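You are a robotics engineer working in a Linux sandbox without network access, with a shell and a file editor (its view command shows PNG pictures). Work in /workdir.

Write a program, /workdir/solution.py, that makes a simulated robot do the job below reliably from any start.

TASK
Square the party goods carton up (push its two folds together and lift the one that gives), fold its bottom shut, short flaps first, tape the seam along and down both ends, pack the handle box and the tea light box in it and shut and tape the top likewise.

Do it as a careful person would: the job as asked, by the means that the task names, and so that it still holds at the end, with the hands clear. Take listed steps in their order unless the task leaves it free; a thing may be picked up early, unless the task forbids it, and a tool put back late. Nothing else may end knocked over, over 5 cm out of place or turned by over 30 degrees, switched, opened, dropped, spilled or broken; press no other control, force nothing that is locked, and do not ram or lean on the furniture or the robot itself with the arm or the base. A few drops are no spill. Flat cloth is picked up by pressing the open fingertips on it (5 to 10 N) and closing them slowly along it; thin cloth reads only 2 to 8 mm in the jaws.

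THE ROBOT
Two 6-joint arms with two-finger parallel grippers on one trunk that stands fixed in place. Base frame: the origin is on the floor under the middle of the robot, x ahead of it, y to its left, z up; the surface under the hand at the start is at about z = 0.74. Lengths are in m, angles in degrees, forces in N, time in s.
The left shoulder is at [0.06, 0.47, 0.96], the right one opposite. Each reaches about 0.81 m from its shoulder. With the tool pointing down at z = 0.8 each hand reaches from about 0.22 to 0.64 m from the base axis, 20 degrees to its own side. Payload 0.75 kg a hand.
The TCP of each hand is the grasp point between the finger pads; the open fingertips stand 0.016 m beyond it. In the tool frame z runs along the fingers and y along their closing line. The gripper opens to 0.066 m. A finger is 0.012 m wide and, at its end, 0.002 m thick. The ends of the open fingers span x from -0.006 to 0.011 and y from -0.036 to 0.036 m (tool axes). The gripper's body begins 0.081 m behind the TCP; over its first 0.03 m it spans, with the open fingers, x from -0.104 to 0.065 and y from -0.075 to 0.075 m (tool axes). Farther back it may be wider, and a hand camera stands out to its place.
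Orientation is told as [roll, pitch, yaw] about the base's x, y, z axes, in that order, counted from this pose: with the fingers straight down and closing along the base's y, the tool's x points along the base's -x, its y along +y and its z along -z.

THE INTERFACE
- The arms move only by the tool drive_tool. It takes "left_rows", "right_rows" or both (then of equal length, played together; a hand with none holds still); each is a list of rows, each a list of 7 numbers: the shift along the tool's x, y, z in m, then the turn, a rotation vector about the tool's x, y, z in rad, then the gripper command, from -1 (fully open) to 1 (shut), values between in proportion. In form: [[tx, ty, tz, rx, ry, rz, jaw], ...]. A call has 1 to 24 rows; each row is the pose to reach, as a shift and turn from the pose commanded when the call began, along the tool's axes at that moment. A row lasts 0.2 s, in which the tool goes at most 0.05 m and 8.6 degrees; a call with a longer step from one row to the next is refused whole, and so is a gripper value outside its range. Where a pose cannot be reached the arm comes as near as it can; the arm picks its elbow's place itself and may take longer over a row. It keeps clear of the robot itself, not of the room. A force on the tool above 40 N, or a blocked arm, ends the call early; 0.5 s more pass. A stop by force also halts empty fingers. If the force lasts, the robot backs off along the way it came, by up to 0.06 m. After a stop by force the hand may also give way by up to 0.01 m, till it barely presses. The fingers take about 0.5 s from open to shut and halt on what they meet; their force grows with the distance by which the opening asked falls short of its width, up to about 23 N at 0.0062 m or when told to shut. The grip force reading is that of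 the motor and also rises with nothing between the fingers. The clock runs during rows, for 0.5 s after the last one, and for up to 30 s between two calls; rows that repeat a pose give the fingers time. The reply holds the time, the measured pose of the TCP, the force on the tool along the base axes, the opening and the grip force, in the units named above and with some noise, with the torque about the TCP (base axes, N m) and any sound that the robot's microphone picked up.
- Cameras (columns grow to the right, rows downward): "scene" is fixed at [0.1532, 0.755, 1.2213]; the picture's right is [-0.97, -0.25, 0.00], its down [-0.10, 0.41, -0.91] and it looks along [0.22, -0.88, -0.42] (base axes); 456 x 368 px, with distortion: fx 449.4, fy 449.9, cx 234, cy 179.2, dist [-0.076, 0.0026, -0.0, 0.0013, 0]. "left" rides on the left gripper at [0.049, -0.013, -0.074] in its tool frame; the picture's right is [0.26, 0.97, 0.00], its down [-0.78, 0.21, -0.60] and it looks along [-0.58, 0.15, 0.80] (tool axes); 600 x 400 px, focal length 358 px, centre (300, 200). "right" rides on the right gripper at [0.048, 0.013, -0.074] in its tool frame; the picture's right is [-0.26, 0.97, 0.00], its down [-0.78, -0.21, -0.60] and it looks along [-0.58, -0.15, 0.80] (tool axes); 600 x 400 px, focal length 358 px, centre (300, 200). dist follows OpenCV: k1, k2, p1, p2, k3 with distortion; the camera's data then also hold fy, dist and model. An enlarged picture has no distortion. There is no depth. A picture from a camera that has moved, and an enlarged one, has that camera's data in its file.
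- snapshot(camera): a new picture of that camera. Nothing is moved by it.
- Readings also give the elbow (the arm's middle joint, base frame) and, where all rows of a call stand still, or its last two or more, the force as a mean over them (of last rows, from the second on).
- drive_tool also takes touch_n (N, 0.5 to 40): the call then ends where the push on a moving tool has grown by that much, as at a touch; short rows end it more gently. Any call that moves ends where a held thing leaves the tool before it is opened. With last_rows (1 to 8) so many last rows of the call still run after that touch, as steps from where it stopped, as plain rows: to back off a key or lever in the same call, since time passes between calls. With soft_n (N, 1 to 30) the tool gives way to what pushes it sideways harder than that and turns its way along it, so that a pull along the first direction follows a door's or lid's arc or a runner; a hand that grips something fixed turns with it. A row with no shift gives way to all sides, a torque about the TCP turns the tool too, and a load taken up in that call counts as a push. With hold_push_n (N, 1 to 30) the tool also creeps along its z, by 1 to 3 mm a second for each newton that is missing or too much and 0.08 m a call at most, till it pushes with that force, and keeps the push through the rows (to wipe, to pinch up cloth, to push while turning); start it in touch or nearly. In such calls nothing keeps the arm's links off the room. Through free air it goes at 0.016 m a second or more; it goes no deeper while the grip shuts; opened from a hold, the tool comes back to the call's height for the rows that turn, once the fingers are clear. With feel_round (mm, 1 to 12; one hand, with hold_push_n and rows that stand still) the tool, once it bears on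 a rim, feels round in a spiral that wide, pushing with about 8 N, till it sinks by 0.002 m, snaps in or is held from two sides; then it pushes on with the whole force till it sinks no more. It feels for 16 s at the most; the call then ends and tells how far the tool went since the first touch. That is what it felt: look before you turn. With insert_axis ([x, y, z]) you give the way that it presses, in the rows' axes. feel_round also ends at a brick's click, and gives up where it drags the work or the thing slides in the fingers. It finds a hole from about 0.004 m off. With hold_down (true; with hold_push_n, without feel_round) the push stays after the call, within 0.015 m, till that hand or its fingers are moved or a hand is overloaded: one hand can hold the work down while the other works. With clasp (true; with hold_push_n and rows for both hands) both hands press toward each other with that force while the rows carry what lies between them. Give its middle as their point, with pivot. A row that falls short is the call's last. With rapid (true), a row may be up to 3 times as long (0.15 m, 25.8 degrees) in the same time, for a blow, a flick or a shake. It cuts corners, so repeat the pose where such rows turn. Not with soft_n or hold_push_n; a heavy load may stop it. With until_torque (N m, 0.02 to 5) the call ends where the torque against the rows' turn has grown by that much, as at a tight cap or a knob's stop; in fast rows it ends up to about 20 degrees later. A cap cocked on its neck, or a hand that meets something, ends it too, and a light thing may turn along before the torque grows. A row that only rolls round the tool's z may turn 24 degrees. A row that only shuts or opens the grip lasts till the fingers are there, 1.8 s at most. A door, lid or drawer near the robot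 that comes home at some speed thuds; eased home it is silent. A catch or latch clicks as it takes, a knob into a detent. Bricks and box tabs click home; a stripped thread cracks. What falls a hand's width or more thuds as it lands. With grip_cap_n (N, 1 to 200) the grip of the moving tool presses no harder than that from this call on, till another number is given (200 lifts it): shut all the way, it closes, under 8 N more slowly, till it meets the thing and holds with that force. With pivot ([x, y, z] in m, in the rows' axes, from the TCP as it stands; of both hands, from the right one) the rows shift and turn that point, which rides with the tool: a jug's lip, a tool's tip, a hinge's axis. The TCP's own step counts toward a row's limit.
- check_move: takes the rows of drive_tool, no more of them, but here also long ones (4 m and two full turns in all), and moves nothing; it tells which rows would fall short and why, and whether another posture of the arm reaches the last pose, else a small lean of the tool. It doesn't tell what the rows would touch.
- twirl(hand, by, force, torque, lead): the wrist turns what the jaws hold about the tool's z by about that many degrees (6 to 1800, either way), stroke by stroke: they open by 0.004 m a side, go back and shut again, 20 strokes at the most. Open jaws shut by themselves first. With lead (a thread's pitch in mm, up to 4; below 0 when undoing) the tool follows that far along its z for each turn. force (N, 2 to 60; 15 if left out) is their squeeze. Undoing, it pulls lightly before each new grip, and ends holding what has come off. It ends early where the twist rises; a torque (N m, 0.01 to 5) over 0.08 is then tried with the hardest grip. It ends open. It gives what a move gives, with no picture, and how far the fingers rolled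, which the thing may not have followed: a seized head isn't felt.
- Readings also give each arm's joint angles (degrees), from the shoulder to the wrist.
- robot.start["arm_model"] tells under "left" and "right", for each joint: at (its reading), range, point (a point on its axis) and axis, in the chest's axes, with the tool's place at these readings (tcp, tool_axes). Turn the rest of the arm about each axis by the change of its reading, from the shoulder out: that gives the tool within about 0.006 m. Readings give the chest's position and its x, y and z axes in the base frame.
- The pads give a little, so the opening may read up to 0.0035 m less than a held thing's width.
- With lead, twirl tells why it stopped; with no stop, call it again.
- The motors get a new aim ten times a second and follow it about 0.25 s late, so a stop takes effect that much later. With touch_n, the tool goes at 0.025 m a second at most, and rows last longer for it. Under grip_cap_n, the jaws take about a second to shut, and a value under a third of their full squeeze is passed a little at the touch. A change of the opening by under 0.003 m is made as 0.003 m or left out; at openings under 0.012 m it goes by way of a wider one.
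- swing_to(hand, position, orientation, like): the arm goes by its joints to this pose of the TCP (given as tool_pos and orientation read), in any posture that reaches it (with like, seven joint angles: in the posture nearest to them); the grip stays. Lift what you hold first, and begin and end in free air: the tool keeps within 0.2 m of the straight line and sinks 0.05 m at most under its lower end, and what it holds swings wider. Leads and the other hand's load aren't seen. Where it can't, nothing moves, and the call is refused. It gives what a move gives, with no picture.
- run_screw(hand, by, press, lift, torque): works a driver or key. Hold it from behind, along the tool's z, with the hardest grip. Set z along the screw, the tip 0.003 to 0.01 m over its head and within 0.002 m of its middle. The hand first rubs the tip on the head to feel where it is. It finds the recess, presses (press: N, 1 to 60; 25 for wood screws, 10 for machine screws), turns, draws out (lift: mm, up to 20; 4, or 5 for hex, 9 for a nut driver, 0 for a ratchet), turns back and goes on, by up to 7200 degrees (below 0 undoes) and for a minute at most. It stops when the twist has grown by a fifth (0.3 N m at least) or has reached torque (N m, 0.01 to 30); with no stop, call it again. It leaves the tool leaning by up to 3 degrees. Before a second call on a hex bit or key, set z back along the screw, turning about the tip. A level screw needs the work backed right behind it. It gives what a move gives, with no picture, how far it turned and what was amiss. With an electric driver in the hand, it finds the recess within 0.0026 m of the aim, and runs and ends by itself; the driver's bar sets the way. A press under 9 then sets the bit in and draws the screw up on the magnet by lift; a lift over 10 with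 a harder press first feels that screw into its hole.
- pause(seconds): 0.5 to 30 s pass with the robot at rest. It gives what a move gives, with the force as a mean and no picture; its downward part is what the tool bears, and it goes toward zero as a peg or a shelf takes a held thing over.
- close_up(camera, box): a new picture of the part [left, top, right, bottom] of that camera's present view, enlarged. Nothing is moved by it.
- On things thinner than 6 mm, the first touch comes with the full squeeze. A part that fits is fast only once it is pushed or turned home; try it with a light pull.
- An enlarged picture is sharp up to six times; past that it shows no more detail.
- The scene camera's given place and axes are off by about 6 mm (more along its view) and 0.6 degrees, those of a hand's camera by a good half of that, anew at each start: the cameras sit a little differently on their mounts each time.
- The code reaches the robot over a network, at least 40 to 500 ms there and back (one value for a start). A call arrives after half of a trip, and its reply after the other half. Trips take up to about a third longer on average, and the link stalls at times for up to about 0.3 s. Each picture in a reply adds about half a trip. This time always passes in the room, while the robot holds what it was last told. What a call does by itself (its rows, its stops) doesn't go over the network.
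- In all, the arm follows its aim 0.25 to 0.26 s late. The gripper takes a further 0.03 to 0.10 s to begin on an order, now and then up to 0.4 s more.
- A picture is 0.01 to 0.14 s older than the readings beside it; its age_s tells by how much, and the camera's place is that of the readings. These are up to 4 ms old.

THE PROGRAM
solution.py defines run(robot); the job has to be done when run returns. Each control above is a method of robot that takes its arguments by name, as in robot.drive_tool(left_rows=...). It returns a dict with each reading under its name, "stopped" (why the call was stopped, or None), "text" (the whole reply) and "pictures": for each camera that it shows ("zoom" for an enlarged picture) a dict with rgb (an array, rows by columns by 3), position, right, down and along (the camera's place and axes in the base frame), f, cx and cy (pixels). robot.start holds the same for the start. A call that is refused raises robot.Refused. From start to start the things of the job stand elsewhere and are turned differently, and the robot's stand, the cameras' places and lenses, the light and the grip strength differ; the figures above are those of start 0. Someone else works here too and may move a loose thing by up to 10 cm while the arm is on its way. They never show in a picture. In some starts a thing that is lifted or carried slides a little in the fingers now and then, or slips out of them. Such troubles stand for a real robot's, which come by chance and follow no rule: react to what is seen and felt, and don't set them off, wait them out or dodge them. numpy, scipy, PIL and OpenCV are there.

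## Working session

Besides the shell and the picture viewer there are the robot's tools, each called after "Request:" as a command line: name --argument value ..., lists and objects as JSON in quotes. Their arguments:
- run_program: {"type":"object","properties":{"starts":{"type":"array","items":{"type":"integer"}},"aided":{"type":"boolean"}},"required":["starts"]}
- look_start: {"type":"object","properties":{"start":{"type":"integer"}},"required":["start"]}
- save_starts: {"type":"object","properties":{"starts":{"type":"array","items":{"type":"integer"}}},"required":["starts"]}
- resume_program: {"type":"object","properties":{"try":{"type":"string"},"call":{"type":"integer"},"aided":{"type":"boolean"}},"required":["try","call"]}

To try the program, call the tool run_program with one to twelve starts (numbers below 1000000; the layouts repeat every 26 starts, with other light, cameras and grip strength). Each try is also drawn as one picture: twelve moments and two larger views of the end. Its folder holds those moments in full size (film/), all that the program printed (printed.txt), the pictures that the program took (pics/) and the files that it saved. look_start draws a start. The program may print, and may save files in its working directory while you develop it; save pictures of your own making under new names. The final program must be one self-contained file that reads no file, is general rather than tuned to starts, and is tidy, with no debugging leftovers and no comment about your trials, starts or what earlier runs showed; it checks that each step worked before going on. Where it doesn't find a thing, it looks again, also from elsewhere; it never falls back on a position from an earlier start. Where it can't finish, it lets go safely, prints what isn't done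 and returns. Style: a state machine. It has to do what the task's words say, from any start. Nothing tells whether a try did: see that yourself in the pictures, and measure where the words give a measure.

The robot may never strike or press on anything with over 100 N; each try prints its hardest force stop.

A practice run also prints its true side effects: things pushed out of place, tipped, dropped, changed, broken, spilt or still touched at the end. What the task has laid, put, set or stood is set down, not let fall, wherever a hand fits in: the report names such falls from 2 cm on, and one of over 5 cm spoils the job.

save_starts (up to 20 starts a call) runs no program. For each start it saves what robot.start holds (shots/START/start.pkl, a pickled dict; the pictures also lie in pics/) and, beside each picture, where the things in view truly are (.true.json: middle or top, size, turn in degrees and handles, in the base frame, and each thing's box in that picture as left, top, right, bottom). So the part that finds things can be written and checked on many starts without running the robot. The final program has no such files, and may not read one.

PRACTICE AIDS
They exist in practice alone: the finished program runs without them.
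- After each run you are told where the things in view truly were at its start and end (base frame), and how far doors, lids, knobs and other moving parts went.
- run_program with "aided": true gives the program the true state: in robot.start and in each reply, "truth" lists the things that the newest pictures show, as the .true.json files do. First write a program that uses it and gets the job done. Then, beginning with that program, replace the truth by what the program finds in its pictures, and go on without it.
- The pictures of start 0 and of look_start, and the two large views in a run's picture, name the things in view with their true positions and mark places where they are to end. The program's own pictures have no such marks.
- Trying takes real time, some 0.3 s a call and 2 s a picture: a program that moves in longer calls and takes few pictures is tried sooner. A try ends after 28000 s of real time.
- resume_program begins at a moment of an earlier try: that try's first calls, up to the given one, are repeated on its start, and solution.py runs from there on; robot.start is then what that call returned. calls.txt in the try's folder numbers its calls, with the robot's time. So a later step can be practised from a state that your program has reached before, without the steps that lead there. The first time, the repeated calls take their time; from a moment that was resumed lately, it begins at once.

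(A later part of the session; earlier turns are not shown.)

```bash
cd /workdir && cat src/f_job.py
```

```text
# ---------------------------------------------------------------------------- the job

WORK = {"bottom": Place(0.395, -0.045, 90), "top": Place(0.365, -0.045, 90)}
TAPING = {"bottom": Place(0.365, -0.125, 167), "top": Place(0.39, -0.11, 167)}
TURNED_OVER = Place(0.365, -0.125, 177)
GUN_AREA, BLANK_AREA, BOX_AREA = vec(0.47, -0.61, TABLE), vec(0.40, -0.22, TABLE), vec(0.45, 0.14, TABLE)
LOOKS = ((0, 0.56, vec(0, 0, 0)), (25, 0.6, vec(-0.02, 0.05, 0)), (-25, 0.52, vec(0.04, -0.05, 0)))
OPENINGS = (0.020, 0.0165, 0.0235)
STEPS = ("square the carton up", "fold the bottom shut", "tape the bottom", "pack the handle box",
         "pack the tea light box", "fold the top shut", "tape the top", "put the tape gun back")
MOST_VISITS, MOST_TROUBLES, MOST_PASSES = 9, 12, 3


class Job:
    """The state machine. Each state returns the name of the next one, or None at the end."""

    def __init__(self, robot):
        self.arms = Arms(robot)
        self.eyes = Eyes(self.arms)
        self.work = CartonWork(self.arms)
        self.box_work = BoxWork(self.arms, self.eyes)
        self.gun_work = GunWork(self.arms, self.eyes)
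        self.taping = None
        self.end = "bottom"
        self.carton = self.gun = self.gun_home = self.blank_goal = None
        self.boxes, self.parked = {}, set()
        self.done, self.visits, self.bends = set(), Counter(), Counter()
        self.state = self.failed = "survey"

    def run(self):
        while self.state:
            self.step()
        missing = [step for step in STEPS if step not in self.done]
        print("Not done: " + "; ".join(missing) if missing else "The carton is packed, shut and taped.")

    def step(self):
        state = self.state
        self.visits[self.end, state] += 1
        if self.visited(state) > (MOST_TROUBLES if state == "recover" else MOST_VISITS):
            self.state = "give_up"
            return
        try:
            self.state = getattr(self, state)()
        except Trouble as trouble:
            print(f"{state}: {trouble}")
            self.failed = self.failed if state == "recover" else state
            self.state = None if state == "give_up" else "recover"

    def visited(self, state):
        return self.visits[self.end, state]

    def to_pack(self):
        return [name for name in BOX_SIZES if "pack the " + name not in self.done]

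    # ------------------------------------------------------------------------ looking

    def see(self, target, find, hands=HANDS, azimuth=100):
        """Turns the hands' cameras on target and calls find; where that fails, looks from elsewhere."""
        for turn, distance, shift in LOOKS:
            self.arms.swing(**{hand: viewpoint(hand, target + shift, azimuth + turn, distance) for hand in hands})
            try:
                return find()
            except Unseen as unseen:
                last = unseen
        raise last

    def see_gun(self):
        self.gun = self.see(self.gun.point(-0.03, z=TABLE) if self.gun else GUN_AREA, self.eyes.gun, ("right",), -125)
        return self.gun

    def see_box(self, name):
        self.boxes.update(self.see(self.boxes[name].point(z=TABLE),
                                   lambda: self.eyes.boxes([name], ("left", "scene")), ("left",)))
        return self.boxes[name]

    def see_lying(self):
        target = self.carton.point(-0.05, z=TABLE + 0.04) if self.carton else BLANK_AREA
        self.carton, opening = self.see(target, lambda: self.eyes.lying(flat=not self.visited("square_up")))
        return opening

    def see_standing(self, *stages, hands=HANDS):
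        seen = self.see(self.carton.point(z=RIM[self.end] - 0.06),
                        lambda: self.eyes.standing(self.carton, self.end, stages, hands + ("scene",)), hands)
        self.carton = seen.place
        return seen

    # ------------------------------------------------------------------------ making ready

    def survey(self):
        self.gun_home = self.see_gun()
        self.blank_goal = Place(0.39, max(-0.09, self.gun.y + 0.503), 90)
        return "make_room"

    def make_room(self):
        """Moves each box that lies in the way, or where it cannot be taken for packing, to the left."""
        self.boxes = self.see(BOX_AREA, lambda: self.eyes.boxes(BOX_SIZES))
        for name in sorted(self.boxes, key=lambda name: self.boxes[name].x):
            room = self.outline(name)[:, 1].min() - self.blank_goal.y
            least, doubt = (0.235, 0) if name in self.parked else (0.26, DOUBT)
            if room < least or not packing_grasp(name, self.boxes[name], doubt):
                self.park(name)
                return "make_room"
        return "place_blank"

    def outline(self, name):
        return self.boxes[name].corners(*BOX_SIZES[name][:2])

    def park(self, name):
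        place, others = self.boxes[name], [self.outline(other) for other in self.to_pack() if other != name]
        slots = [Place(x, self.blank_goal.y + y, 0) for y in (0.305, 0.345, 0.385)
                 for x in (0.365, 0.55, 0.34, 0.58, 0.61, 0.46)]
        slots = [slot._replace(yaw=turn) for slot in slots for turn in (0, 180) if packing_grasp(name, slot, DOUBT)
                 and all(gap_between(slot.corners(*BOX_SIZES[name][:2]), other) > 0.03 for other in others)]
        for doubt, grasp in itertools.product((DOUBT, 0), ANY_GRASP):
            level = grasp._replace(roll=0, skew=0)
            if can_grasp(name, place, grasp, doubt):
                for slot in (slot for slot in slots if can_grasp(name, slot, level)):
                    print("park", name, place, grasp, slot)
                    self.box_work.pick(name, place, grasp)
                    self.box_work.put(slot, level)
                    self.boxes[name] = slot
                    self.parked.add(name)
                    return
        raise Trouble(f"the {name} cannot be moved out of the way")

    def place_blank(self):
        """Slides the flat carton to where both hands reach its folds."""
        goal = self.blank_goal
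        if self.see_lying() > 45:
            return "stand_up"
        if self.carton.distance(goal) < 0.02 and abs(self.carton.yaw - goal.yaw) < 7:
            return "square_up"
        if self.work.drag(self.carton, goal, {"left": 0.07, "right": -0.2}):
            self.carton = goal
            return "place_blank"
        nearer = Place(min(self.carton.x, goal.x), goal.y, self.carton.yaw)
        if self.work.drag(self.carton, nearer, {"right": BLANK_MIDDLE}):
            self.carton = nearer
            return "place_blank"
        raise Trouble("the flat carton is out of reach")

    # ------------------------------------------------------------------------ shaping the carton

    def square_up(self):
        self.work.raise_fold(self.carton, OPENINGS[(self.visited("square_up") - 1) % len(OPENINGS)])
        return "stand_up"

    def stand_up(self):
        """Rolls the opened carton off its side, so that it stands with its bottom up."""
        opening = self.see_lying()
        if opening < 45:
            return "place_blank"
        self.done.add("square the carton up")
        middle = Place(*self.carton.point(-HALF_WIDTH * cosd(opening))[:2], self.carton.yaw)
        self.work.roll(middle, WORK["bottom"], STAND_UP)
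        self.carton = WORK["bottom"]
        return "check_standing"

    def check_standing(self):
        stands = self.see(self.carton.point(z=TABLE + 0.1), lambda: self.eyes.stands(self.carton))
        return "break_short_flaps" if stands else "stand_up"

    def break_creases(self, flaps, angles, goal, state):
        """Bends the flaps in unless both are seen to lean in; tells whether they were."""
        angles = {hand: angle * (angle > 15 and self.bends[self.end, state] > 0) for hand, angle in zip(HANDS, angles)}
        if all(angles.values()):
            return True
        self.work.break_creases(flaps, angles, self.carton, goal, RIM[self.end])
        self.carton = goal
        self.bends[self.end, state] += 1
        return False

    def break_short_flaps(self):
        """Gets the carton square, to where both hands work on it, and its short flaps past their first resistance."""
        seen = self.see_standing(UPRIGHT, *[BROKEN] * (self.visited("break_short_flaps") > 1))
        broken = self.break_creases(SHORT_FLAPS, seen.short_flaps, WORK[self.end], "short")
        return "crease_short_flaps" if broken else "break_short_flaps"

    def crease_short_flaps(self):
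        self.work.crease_short_flaps(self.carton, RIM[self.end])
        self.bends[self.end, "down"] += 1
        return "check_short_flaps"

    def check_short_flaps(self):
        """The short flaps have to be seen to stay down, or to have been felt twice against their walls."""
        self.carton, down = self.see(self.carton.point(z=RIM[self.end] - 0.06),
                                     lambda: self.eyes.short_flaps(self.carton, self.end))
        return "turn_for_taping" if self.bends[self.end, "down"] >= (1 if down else 2) else "crease_short_flaps"

    def steer_to(self, goal, seen, within):
        """Takes the carton to goal, by a long flap while these stand up; tells whether it was there already."""
        if seen.place.distance(goal) < within and abs(seen.place.yaw - goal.yaw) < 400 * within:
            return True
        if self.bends[self.end, "long"]:
            self.work.roll(seen.place, goal, CARRY_LEVEL[self.end])
        else:
            self.work.steer(seen.place, goal, RIM[self.end])
        self.carton = goal
        return False

    def turn_for_taping(self):
        """Turns the seam's line toward the robot and takes the long flaps past their first resistance."""
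        seen = self.see_standing(CREASED, *[AJAR, SPRUNG] * (self.bends[self.end, "long"] > 0))
        if not self.steer_to(TAPING[self.end], seen, 0.025):
            return "turn_for_taping"
        broken = self.break_creases(LONG_FLAPS, seen.long_flaps[::-1], TAPING[self.end], "long")
        return "fold_long_flaps" if broken else "turn_for_taping"

    def fold_long_flaps(self):
        self.work.shut_long_flaps(self.carton, RIM[self.end])
        if min(self.see_standing(CLOSED, SPRUNG, hands=("right",)).long_flaps) < 70:
            raise Trouble("a long flap has escaped the hand")
        self.done.add(f"fold the {self.end} shut")
        return "take_gun"

    # ------------------------------------------------------------------------ taping

    def take_gun(self):
        """The gun's home is where it was found, or where someone else has since moved it."""
        self.gun = self.gun_work.take(self.see_gun())
        if self.taping is None or ("put the tape gun back" in self.done and self.gun.distance(self.gun_home) > 0.05):
            self.gun_home = self.gun
        self.done.discard("put the tape gun back")
        if self.taping is None or self.taping.end != self.end:
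            self.taping = Taping(self.arms, self.eyes, self.carton, self.end)
        self.gun_work.carry_out()
        return "tape_far_end"

    def tape_far_end(self):
        """Tapes up the far wall and on to the seam, till the tape holds the flaps for the left hand."""
        taping = self.taping
        taping.line_up(self.carton)
        self.carton = taping.carton
        taping.wall("far", taping.up_far_wall)
        taping.over_far_edge()
        if not taping.rips["top"]:
            raise Trouble("the tape has not stuck on the seam")
        return "tape_seam"

    def tape_seam(self):
        self.work.lift_left()
        self.work.watch_from_left(self.carton, TOP[self.end])
        self.taping.watch()
        self.taping.roll_to(0.025, watched=True)
        self.work.steady(self.carton, TOP[self.end])
        self.taping.roll_to(0.085)
        return "tape_near_end"

    def tape_near_end(self):
        self.taping.off_near_edge()
        self.taping.wall("near", self.taping.down_near_wall)
        self.taping.cut()
        return "check_tape"

    def check_tape(self):
        """The seam has to look taped, and the tape must have been heard to stick on both walls."""
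        self.work.lift_left()
        self.work.watch_from_left(self.carton, TOP[self.end])
        self.carton, bare = self.eyes.bare_seam(self.carton, self.end)
        print("rips", dict(self.taping.rips))
        if bare < 0.008 and min(self.taping.rips["far"], self.taping.rips["near"]) >= 2:
            self.done.add(f"tape the {self.end}")
        elif self.visited("check_tape") < MOST_PASSES:
            return "hold_seam"
        return "return_gun"

    def hold_seam(self):
        """Puts the left hand back astride the seam for another run of the gun."""
        self.arms.move(right=SKEWED, step=0.025, turn=5)
        self.see_standing(CLOSED, hands=("left",))
        self.work.hold_seam(self.carton, TOP[self.end])
        return "tape_far_end"

    def return_gun(self):
        self.gun_work.carry_back()
        self.gun_work.put_back(self.gun_home, self.taping.roller)
        self.gun = self.gun_home
        return "check_gun_home"

    def check_gun_home(self):
        gun = self.see_gun()
        if gun.distance(self.gun_home) < 0.04 and abs(gun.yaw - self.gun_home.yaw) < 22:
            self.done.add("put the tape gun back")
        elif self.visited("check_gun_home") < MOST_PASSES:
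            self.gun_work.slide(gun, self.gun_home)
            return "check_gun_home"
        return "turn_over" if self.end == "bottom" else "finish"

    # ------------------------------------------------------------------------ packing

    def turn_over(self):
        self.work.roll(self.see_standing(CLOSED, SPRUNG).place, TURNED_OVER, TURN_OVER)
        self.carton, self.end = TURNED_OVER, "top"
        return "turn_back"

    def turn_back(self):
        return "pack" if self.steer_to(WORK["top"], self.see_standing(UPRIGHT), 0.015) else "turn_back"

    def pack(self):
        name = self.to_pack()[0]
        carton, place = self.see_standing(UPRIGHT).place, self.see_box(name)
        grasp = packing_grasp(name, place, DOUBT) or packing_grasp(name, place)
        if not grasp:
            self.park(name)
            return "pack"
        self.box_work.pick(name, place, grasp)
        self.box_work.pack(carton, PACKING_LEAN if len(self.to_pack()) == 2 else -PACKING_LEAN)
        return "check_packed"

    def check_packed(self):
        name = self.to_pack()[0]
        self.box_work.look_into(self.carton)
        if self.eyes.packed(name, self.carton):
            self.done.add("pack the " + name)
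        return "pack" if self.to_pack() else "break_short_flaps"

    def finish(self):
        if min(self.see_standing(CLOSED, SPRUNG).long_flaps) < 70:
            self.done -= {"fold the top shut", "tape the top"}
        return None

    # ------------------------------------------------------------------------ when something goes wrong

    def recover(self):
        """Frees the hands and names the state that takes the failed one up again."""
        self.box_work.set_down()
        if self.failed not in GUN_STATES:
            self.arms.retreat()
            return RESUMING.get(self.failed, self.failed)
        taped = self.taping is not None and self.taping.end == self.end and self.taping.rips["top"] > 0
        if self.failed == "take_gun" or not holds_gun(self.arms):
            self.gun_work.lay_down()
            self.arms.retreat(("right",))
            return "check_gun_home" if self.failed == "return_gun" else "take_gun"
        if self.failed == "return_gun":
            return "return_gun"
        self.taping.withdraw()
        if self.failed == "tape_far_end" or not taped:
            return "tape_far_end"
        self.work.lift_left()
        return "hold_seam"

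    def give_up(self):
        self.box_work.set_down()
        if holds_gun(self.arms) and self.taping:
            self.taping.withdraw()
            self.return_gun()
        self.arms.retreat()
        return None


GUN_STATES = ("take_gun", "tape_far_end", "tape_seam", "tape_near_end", "check_tape", "hold_seam", "return_gun")
RESUMING = {"square_up": "place_blank", "stand_up": "check_standing", "crease_short_flaps": "check_short_flaps",
            "fold_long_flaps": "turn_for_taping", "pack": "check_packed"}


def run(robot):
    Job(robot).run()
```

```bash
cd /workdir && cat src/a_base.py
```

```text
"""Erects the party goods carton, tapes its bottom, packs the two boxes and tapes its top.

The job is a state machine (see Job): each state looks, acts, checks its result and names the
next state. Lengths are in m, angles in degrees, forces in N, all in the robot's base frame.
"""
import contextlib
import copy
import itertools
import math
from collections import Counter, namedtuple

import cv2
import numpy as np
from scipy import ndimage
from scipy.spatial.transform import Rotation

TABLE = 0.74
HANDS = ("left", "right")
SIDE = {"left": 1.0, "right": -1.0}

# The carton: outer half sizes, wall height, flap length, and the flat blank about its front wall.
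HALF_LENGTH, HALF_WIDTH, WALL, FLAP, BOARD = 0.1235, 0.0885, 0.121, 0.085, 0.0035
FOLDS = {"left": 0.12, "right": -0.29}
RIM_INVERTED = TABLE + FLAP + WALL
RIM_UPRIGHT = TABLE + 2 * BOARD + WALL
RIM = {"bottom": RIM_INVERTED, "top": RIM_UPRIGHT}
TOP = {end: rim + BOARD for end, rim in RIM.items()}
BOX_SIZES = {"handle box": (0.15, 0.055, 0.038), "tea light box": (0.125, 0.045, 0.036)}
BOX_COLOURS = {"handle box": "purple", "tea light box": "orange"}

# The tape gun as it lies, from the middle of its roll and the table: where it is gripped, and its roller.
GUN_GRIP, GUN_ROLLER = np.array([-0.118, -0.0265, 0.029]), np.array([0.105, -0.06, 0.029])
ROLLER_RADIUS, ROLLER_END, TAPE_WIDTH = 0.012, 0.027, 0.048


class Trouble(Exception):
    """A step did not work out."""


class Unseen(Trouble):
    """A thing is not in the pictures where it was looked for."""


class Dropped(Trouble):
    """What the hand held has left it."""


# ---------------------------------------------------------------------------- geometry

def vec(*values):
    return np.array(values, float)


UP = vec(0, 0, 1)


def sind(angle):
    return math.sin(math.radians(angle))


def cosd(angle):
    return math.cos(math.radians(angle))


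def wrap(angle, period=360):
    return (angle + period / 2) % period - period / 2


def unit(v):
    return np.asarray(v, float) / np.linalg.norm(v)


def heading(azimuth):
    return vec(cosd(azimuth), sind(azimuth), 0)


def azimuth_of(v):
    return math.degrees(math.atan2(v[1], v[0]))


def rot_x(angle):
    c, s = cosd(angle), sind(angle)
    return np.array([[1, 0, 0], [0, c, -s], [0, s, c]])


def rot_y(angle):
    c, s = cosd(angle), sind(angle)
    return np.array([[c, 0, s], [0, 1, 0], [-s, 0, c]])


def rot_z(angle):
    c, s = cosd(angle), sind(angle)
    return np.array([[c, -s, 0], [s, c, 0], [0, 0, 1]])


def rotvec(matrix):
    return Rotation.from_matrix(matrix).as_rotvec()


def turned(vector):
    return Rotation.from_rotvec(vector).as_matrix()


class Place(namedtuple("Place", "x y yaw")):
    """Where a thing stands on the table."""

    def point(self, along=0.0, across=0.0, z=0.0):
        return vec(self.x, self.y, 0) + rot_z(self.yaw) @ vec(along, across, z)

    def local(self, point):
        return (point - self.point()) @ rot_z(self.yaw)

    def distance(self, other):
        return math.hypot(self.x - other.x, self.y - other.y)

    def toward(self, other, share):
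        return Place(*(a + (b - a) * share for a, b in zip(self, other)))

    def corners(self, length, width):
        return np.array([self.point(a * length / 2, b * width / 2)
                         for a, b in ((1, 1), (-1, 1), (-1, -1), (1, -1))])


# ---------------------------------------------------------------------------- the arms

Pose = namedtuple("Pose", "p R jaw")
OPEN, SHUT = -1.0, 1.0
TIP = vec(0.003, 0, 0.016)
TOOL_DOWN = np.diag([-1.0, 1.0, -1.0])
SHOULDER = {"left": vec(0.06, 0.47, 0.96), "right": vec(0.06, -0.47, 0.96)}
UPPER_ARM, FOREARM, HAND = math.hypot(0.3, 0.06), 0.3, 0.1997
ELBOW_OFFSET = math.degrees(math.atan2(0.06, 0.3))
WRIST_TO_TOOL = np.array([[0, 0, 1.0], [0, 1, 0], [-1, 0, 0]])
JOINT_LOW, JOINT_HIGH = vec(-175, -104, 2, -175, -105, -175), vec(175, 70, 178, 175, 126, 175)
STIFFNESS = vec(85, 240, 350, 140, 600, 20)


def jaw_for(width):
    return float(np.clip(1 - 2 * width / 0.066, OPEN, SHUT))


def leaning(azimuth, tilt, roll=0):
    """Tool axes with the wrist leaning by tilt toward azimuth and the closing line level.

    With roll 0 the hand's camera is on the lower side, with roll 180 on the upper side.
    """
    return rot_z(azimuth + 180) @ rot_y(-tilt) @ TOOL_DOWN @ rot_z(roll)


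def tip_at(point, axes, jaw):
    return Pose(point - axes @ TIP, axes, jaw)


def shifted(pose, shift):
    return pose._replace(p=pose.p + shift)


RESTING = {hand: Pose(vec(0.30, 0.30 * SIDE[hand], 1.20), leaning(100 * SIDE[hand], 18), OPEN) for hand in HANDS}


def forward(hand, q):
    """The tool's place and axes at the joint angles q."""
    side = -SIDE[hand]
    base = rot_z(side * q[0])
    forearm = base @ rot_y(q[1] + q[2] - 90)
    wrist = SHOULDER[hand] + base @ rot_y(q[1] + ELBOW_OFFSET) @ UP * UPPER_ARM + forearm[:, 0] * FOREARM
    axes = forearm @ rot_x(side * q[3]) @ rot_y(q[4]) @ rot_x(side * q[5]) @ WRIST_TO_TOOL
    return wrist + axes[:, 2] * HAND, axes


def stretch(hand, pose):
    """How far the wrist is from the shoulder."""
    return np.linalg.norm(pose.p - pose.R[:, 2] * HAND - SHOULDER[hand])


def posture(hand, pose, margin=0.0):
    """The joint angles for a pose, with the wrist bent forward, or None where it is out of reach."""
    side, reach = -SIDE[hand], stretch(hand, pose)
    if not 0.1 < reach < UPPER_ARM + FOREARM - 1e-4:
        return None
    wrist = pose.p - pose.R[:, 2] * HAND - SHOULDER[hand]
    at_shoulder = math.acos((UPPER_ARM ** 2 + reach ** 2 - FOREARM ** 2) / (2 * UPPER_ARM * reach))
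    at_elbow = math.acos((UPPER_ARM ** 2 + FOREARM ** 2 - reach ** 2) / (2 * UPPER_ARM * FOREARM))
    swing = azimuth_of(wrist)
    lift = math.degrees(math.atan2(math.hypot(*wrist[:2]), wrist[2]) - at_shoulder) - ELBOW_OFFSET
    bend = 180 - math.degrees(at_elbow) + ELBOW_OFFSET
    m = (rot_z(swing) @ rot_y(lift + bend - 90)).T @ pose.R @ WRIST_TO_TOOL.T
    q = vec(side * swing, lift, bend, side * math.degrees(math.atan2(m[1, 0], -m[2, 0])),
            math.degrees(math.acos(np.clip(m[0, 0], -1, 1))), side * math.degrees(math.atan2(m[0, 1], m[0, 2])))
    return q if min((q - JOINT_LOW).min(), (JOINT_HIGH - q).min()) >= margin else None


def within_reach(hand, *poses):
    """Whether the arm takes all these poses with something to spare."""
    postures = [posture(hand, pose, 4) for pose in poses]
    return (all(q is not None and q[4] > 12 for q in postures)
            and all(stretch(hand, pose) < 0.596 for pose in poses)
            and all(np.abs(a - b).max() < 120 for a, b in zip(postures, postures[1:])))


def viewpoint(hand, target, azimuth, distance):
    """A pose from which the hand's camera sees target between the open fingers, as nearly as asked as may be."""
    sight = unit(vec(-0.47, 0.12 * SIDE[hand], 0.88))
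    camera = vec(0.049, -0.013 * SIDE[hand], -0.074)
    for turn, nearer, tilt in itertools.product((0, -15, 15, -30, 30), (0, 0.05, 0.1),
                                                (15, 20, 25, 30, 35, 40, 45, 10, 5, 0)):
        axes = leaning((azimuth + turn) * SIDE[hand], tilt)
        pose = Pose(target - axes @ ((distance - nearer) * sight + camera), axes, OPEN)
        if pose.p[0] > 0.22 and abs(pose.p[1]) < 0.6 and pose.p[2] > 1.02 and within_reach(hand, pose):
            return pose
    return RESTING[hand]


def pushing(hand, pose, force, point=TIP):
    """The command at which the soft joints keep the hand at pose while its point exerts force."""
    q = posture(hand, pose, -10)
    if q is None:
        raise Trouble(f"the {hand} hand cannot reach where it has to push")

    def place(angles):
        p, axes = forward(hand, angles)
        return p + axes @ point

    jacobian = np.array([place(q + 0.01 * e) - place(q) for e in np.eye(6)]) / math.radians(0.01)
    return Pose(*forward(hand, q + np.degrees(jacobian @ force / STIFFNESS)), pose.jaw)


class Arms:
    """Drives the hands through poses in the base frame and keeps the latest readings."""

    def __init__(self, robot):
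        self.robot = robot
        self.readings = robot.start
        self.heard = ""
        self.command = {hand: self.pose(hand, OPEN) for hand in HANDS}

    def call(self, tool, **arguments):
        try:
            reply = getattr(self.robot, tool)(**arguments)
        except self.robot.Refused as refusal:
            raise Trouble(f"the robot refused: {refusal}") from refusal
        if "left_tool_pos" in reply:
            self.readings = reply
        self.heard += " ".join(line for line in reply["text"].splitlines() if line.startswith("heard"))
        return reply

    def listen(self):
        """The sounds since the last time of asking."""
        heard, self.heard = self.heard, ""
        return heard

    def pose(self, hand, jaw=None):
        turn = Rotation.from_euler("xyz", self.readings[hand + "_orientation"], degrees=True)
        return Pose(vec(*self.readings[hand + "_tool_pos"]), turn.as_matrix() @ TOOL_DOWN, jaw)

    def tip(self, hand):
        pose = self.pose(hand)
        return pose.p + pose.R @ TIP

    def width(self, hand):
        return self.readings[hand + "_width"]

    def force(self, hand):
        return vec(*self.readings[hand + "_wrist_force"])

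    def torque(self, hand):
        return vec(*self.readings[hand + "_ft_torque"])

    def move(self, left=None, right=None, step=0.035, turn=7.0, hold=1, **options):
        """Goes in straight lines through a pose, or a list of poses, for each hand that is given."""
        paths = {hand: path if isinstance(path, list) else [path]
                 for hand, path in zip(HANDS, (left, right)) if path is not None}
        rows = {hand: [self.command[hand]] for hand in paths}
        for index in range(max(len(path) for path in paths.values())):
            legs = {}
            for hand, path in paths.items():
                start, goal = rows[hand][-1], path[min(index, len(path) - 1)]
                legs[hand] = start, goal, rotvec(start.R.T @ goal.R)
            count = max(max(np.linalg.norm(goal.p - start.p) / step, math.degrees(np.linalg.norm(arc)) / turn)
                        for start, goal, arc in legs.values())
            count = max(1, math.ceil(count - 1e-6))
            for hand, (start, goal, arc) in legs.items():
                rows[hand] += [Pose(start.p + (goal.p - start.p) * share, start.R @ turned(arc * share), goal.jaw)
                               for share in np.arange(1, count + 1) / count]
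        rows = {hand: poses[1:] + poses[-1:] * hold for hand, poses in rows.items()}
        for hand, poses in rows.items():
            if posture(hand, poses[-1]) is None:
                raise Trouble(f"the {hand} hand cannot reach {poses[-1].p.round(3)}")
        for first in range(0, len(next(iter(rows.values()))), 24):
            self.drive({hand: poses[first:first + 24] for hand, poses in rows.items()}, options)

    def drive(self, rows, options):
        arguments = dict(options)
        for hand, poses in rows.items():
            p, axes, _ = self.command[hand]
            arguments[hand + "_rows"] = [
                [float(v) for v in (*((pose.p - p) @ axes), *rotvec(axes.T @ pose.R), pose.jaw)] for pose in poses]
        reply = self.call("drive_tool", **arguments)
        stop = reply["stopped"] or next((line for line in reply["text"].splitlines() if "out of reach" in line), None)
        for hand, poses in rows.items():
            self.command[hand] = self.pose(hand, poses[-1].jaw) if stop else poses[-1]
        if stop:
            raise (Dropped if "left the tool" in stop else Trouble)(stop.split(";")[0])

    def both(self, path_of, **options):
        self.move(**{hand: path_of(hand) for hand in HANDS}, **options)

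    def swing(self, left=None, right=None, step=0.035, turn=7.0):
        """Goes by the joints to a pose for each hand that is given."""
        goals = {hand: goal for hand, goal in zip(HANDS, (left, right)) if goal is not None}
        ends = {}
        for hand, goal in goals.items():
            start, end = posture(hand, self.command[hand], -10), posture(hand, goal)
            if start is None:
                start = np.delete(self.readings[hand + "_joint angles"], 2)
            if end is None:
                raise Trouble(f"the {hand} hand cannot reach {goal.p.round(3)}")
            ends[hand] = start, end
        for count in itertools.count(2):
            paths = {hand: [Pose(*forward(hand, start + (end - start) * share), goals[hand].jaw)
                            for share in np.linspace(0, 1, count + 1)] for hand, (start, end) in ends.items()}
            if all(np.linalg.norm(b.p - a.p) < step and math.degrees(np.linalg.norm(rotvec(a.R.T @ b.R))) < turn
                   for path in paths.values() for a, b in zip(path, path[1:])):
                break
        self.move(**{hand: path[1:] for hand, path in paths.items()}, step=step, turn=turn)

    def settle(self, axes=(1, 1, 1), tolerance=0.0015, **goals):
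        """Corrects the commands till the hands read where they should; returns the corrections."""
        for _ in range(4):
            errors = {hand: (goal.p - self.pose(hand).p) * axes for hand, goal in goals.items()}
            if all(np.abs(error).max() < tolerance for error in errors.values()):
                break
            self.move(**{hand: shifted(self.command[hand], np.clip(error, -0.012, 0.012))
                         for hand, error in errors.items()})
        return {hand: self.command[hand].p - goal.p for hand, goal in goals.items()}

    def grip(self, hand, jaw, hold=3, **options):
        self.move(**{hand: self.command[hand]._replace(jaw=jaw)}, hold=hold, **options)

    def retreat(self, hands=HANDS):
        """Lets go, draws the hands back along their fingers and lifts them clear of everything on the table."""
        for hand in hands:
            if self.width(hand) < 0.064 and self.width(hand) > 0.001:
                self.grip(hand, OPEN, grip_cap_n=200)
        for rise in (0.0, 0.1, 0.2, 0.3):
            goals = {}
            for hand in hands:
                pose = self.pose(hand, self.command[hand].jaw)
                back = shifted(pose, min(0.1, 1.08 - pose.p[2]) * UP if rise else -0.04 * pose.R[:, 2])
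                if pose.p[2] < 1.05 and posture(hand, back) is not None:
                    goals[hand] = back
            if goals:
                self.move(**goals, step=0.02)
        self.swing(**{hand: RESTING[hand] for hand in hands})
```

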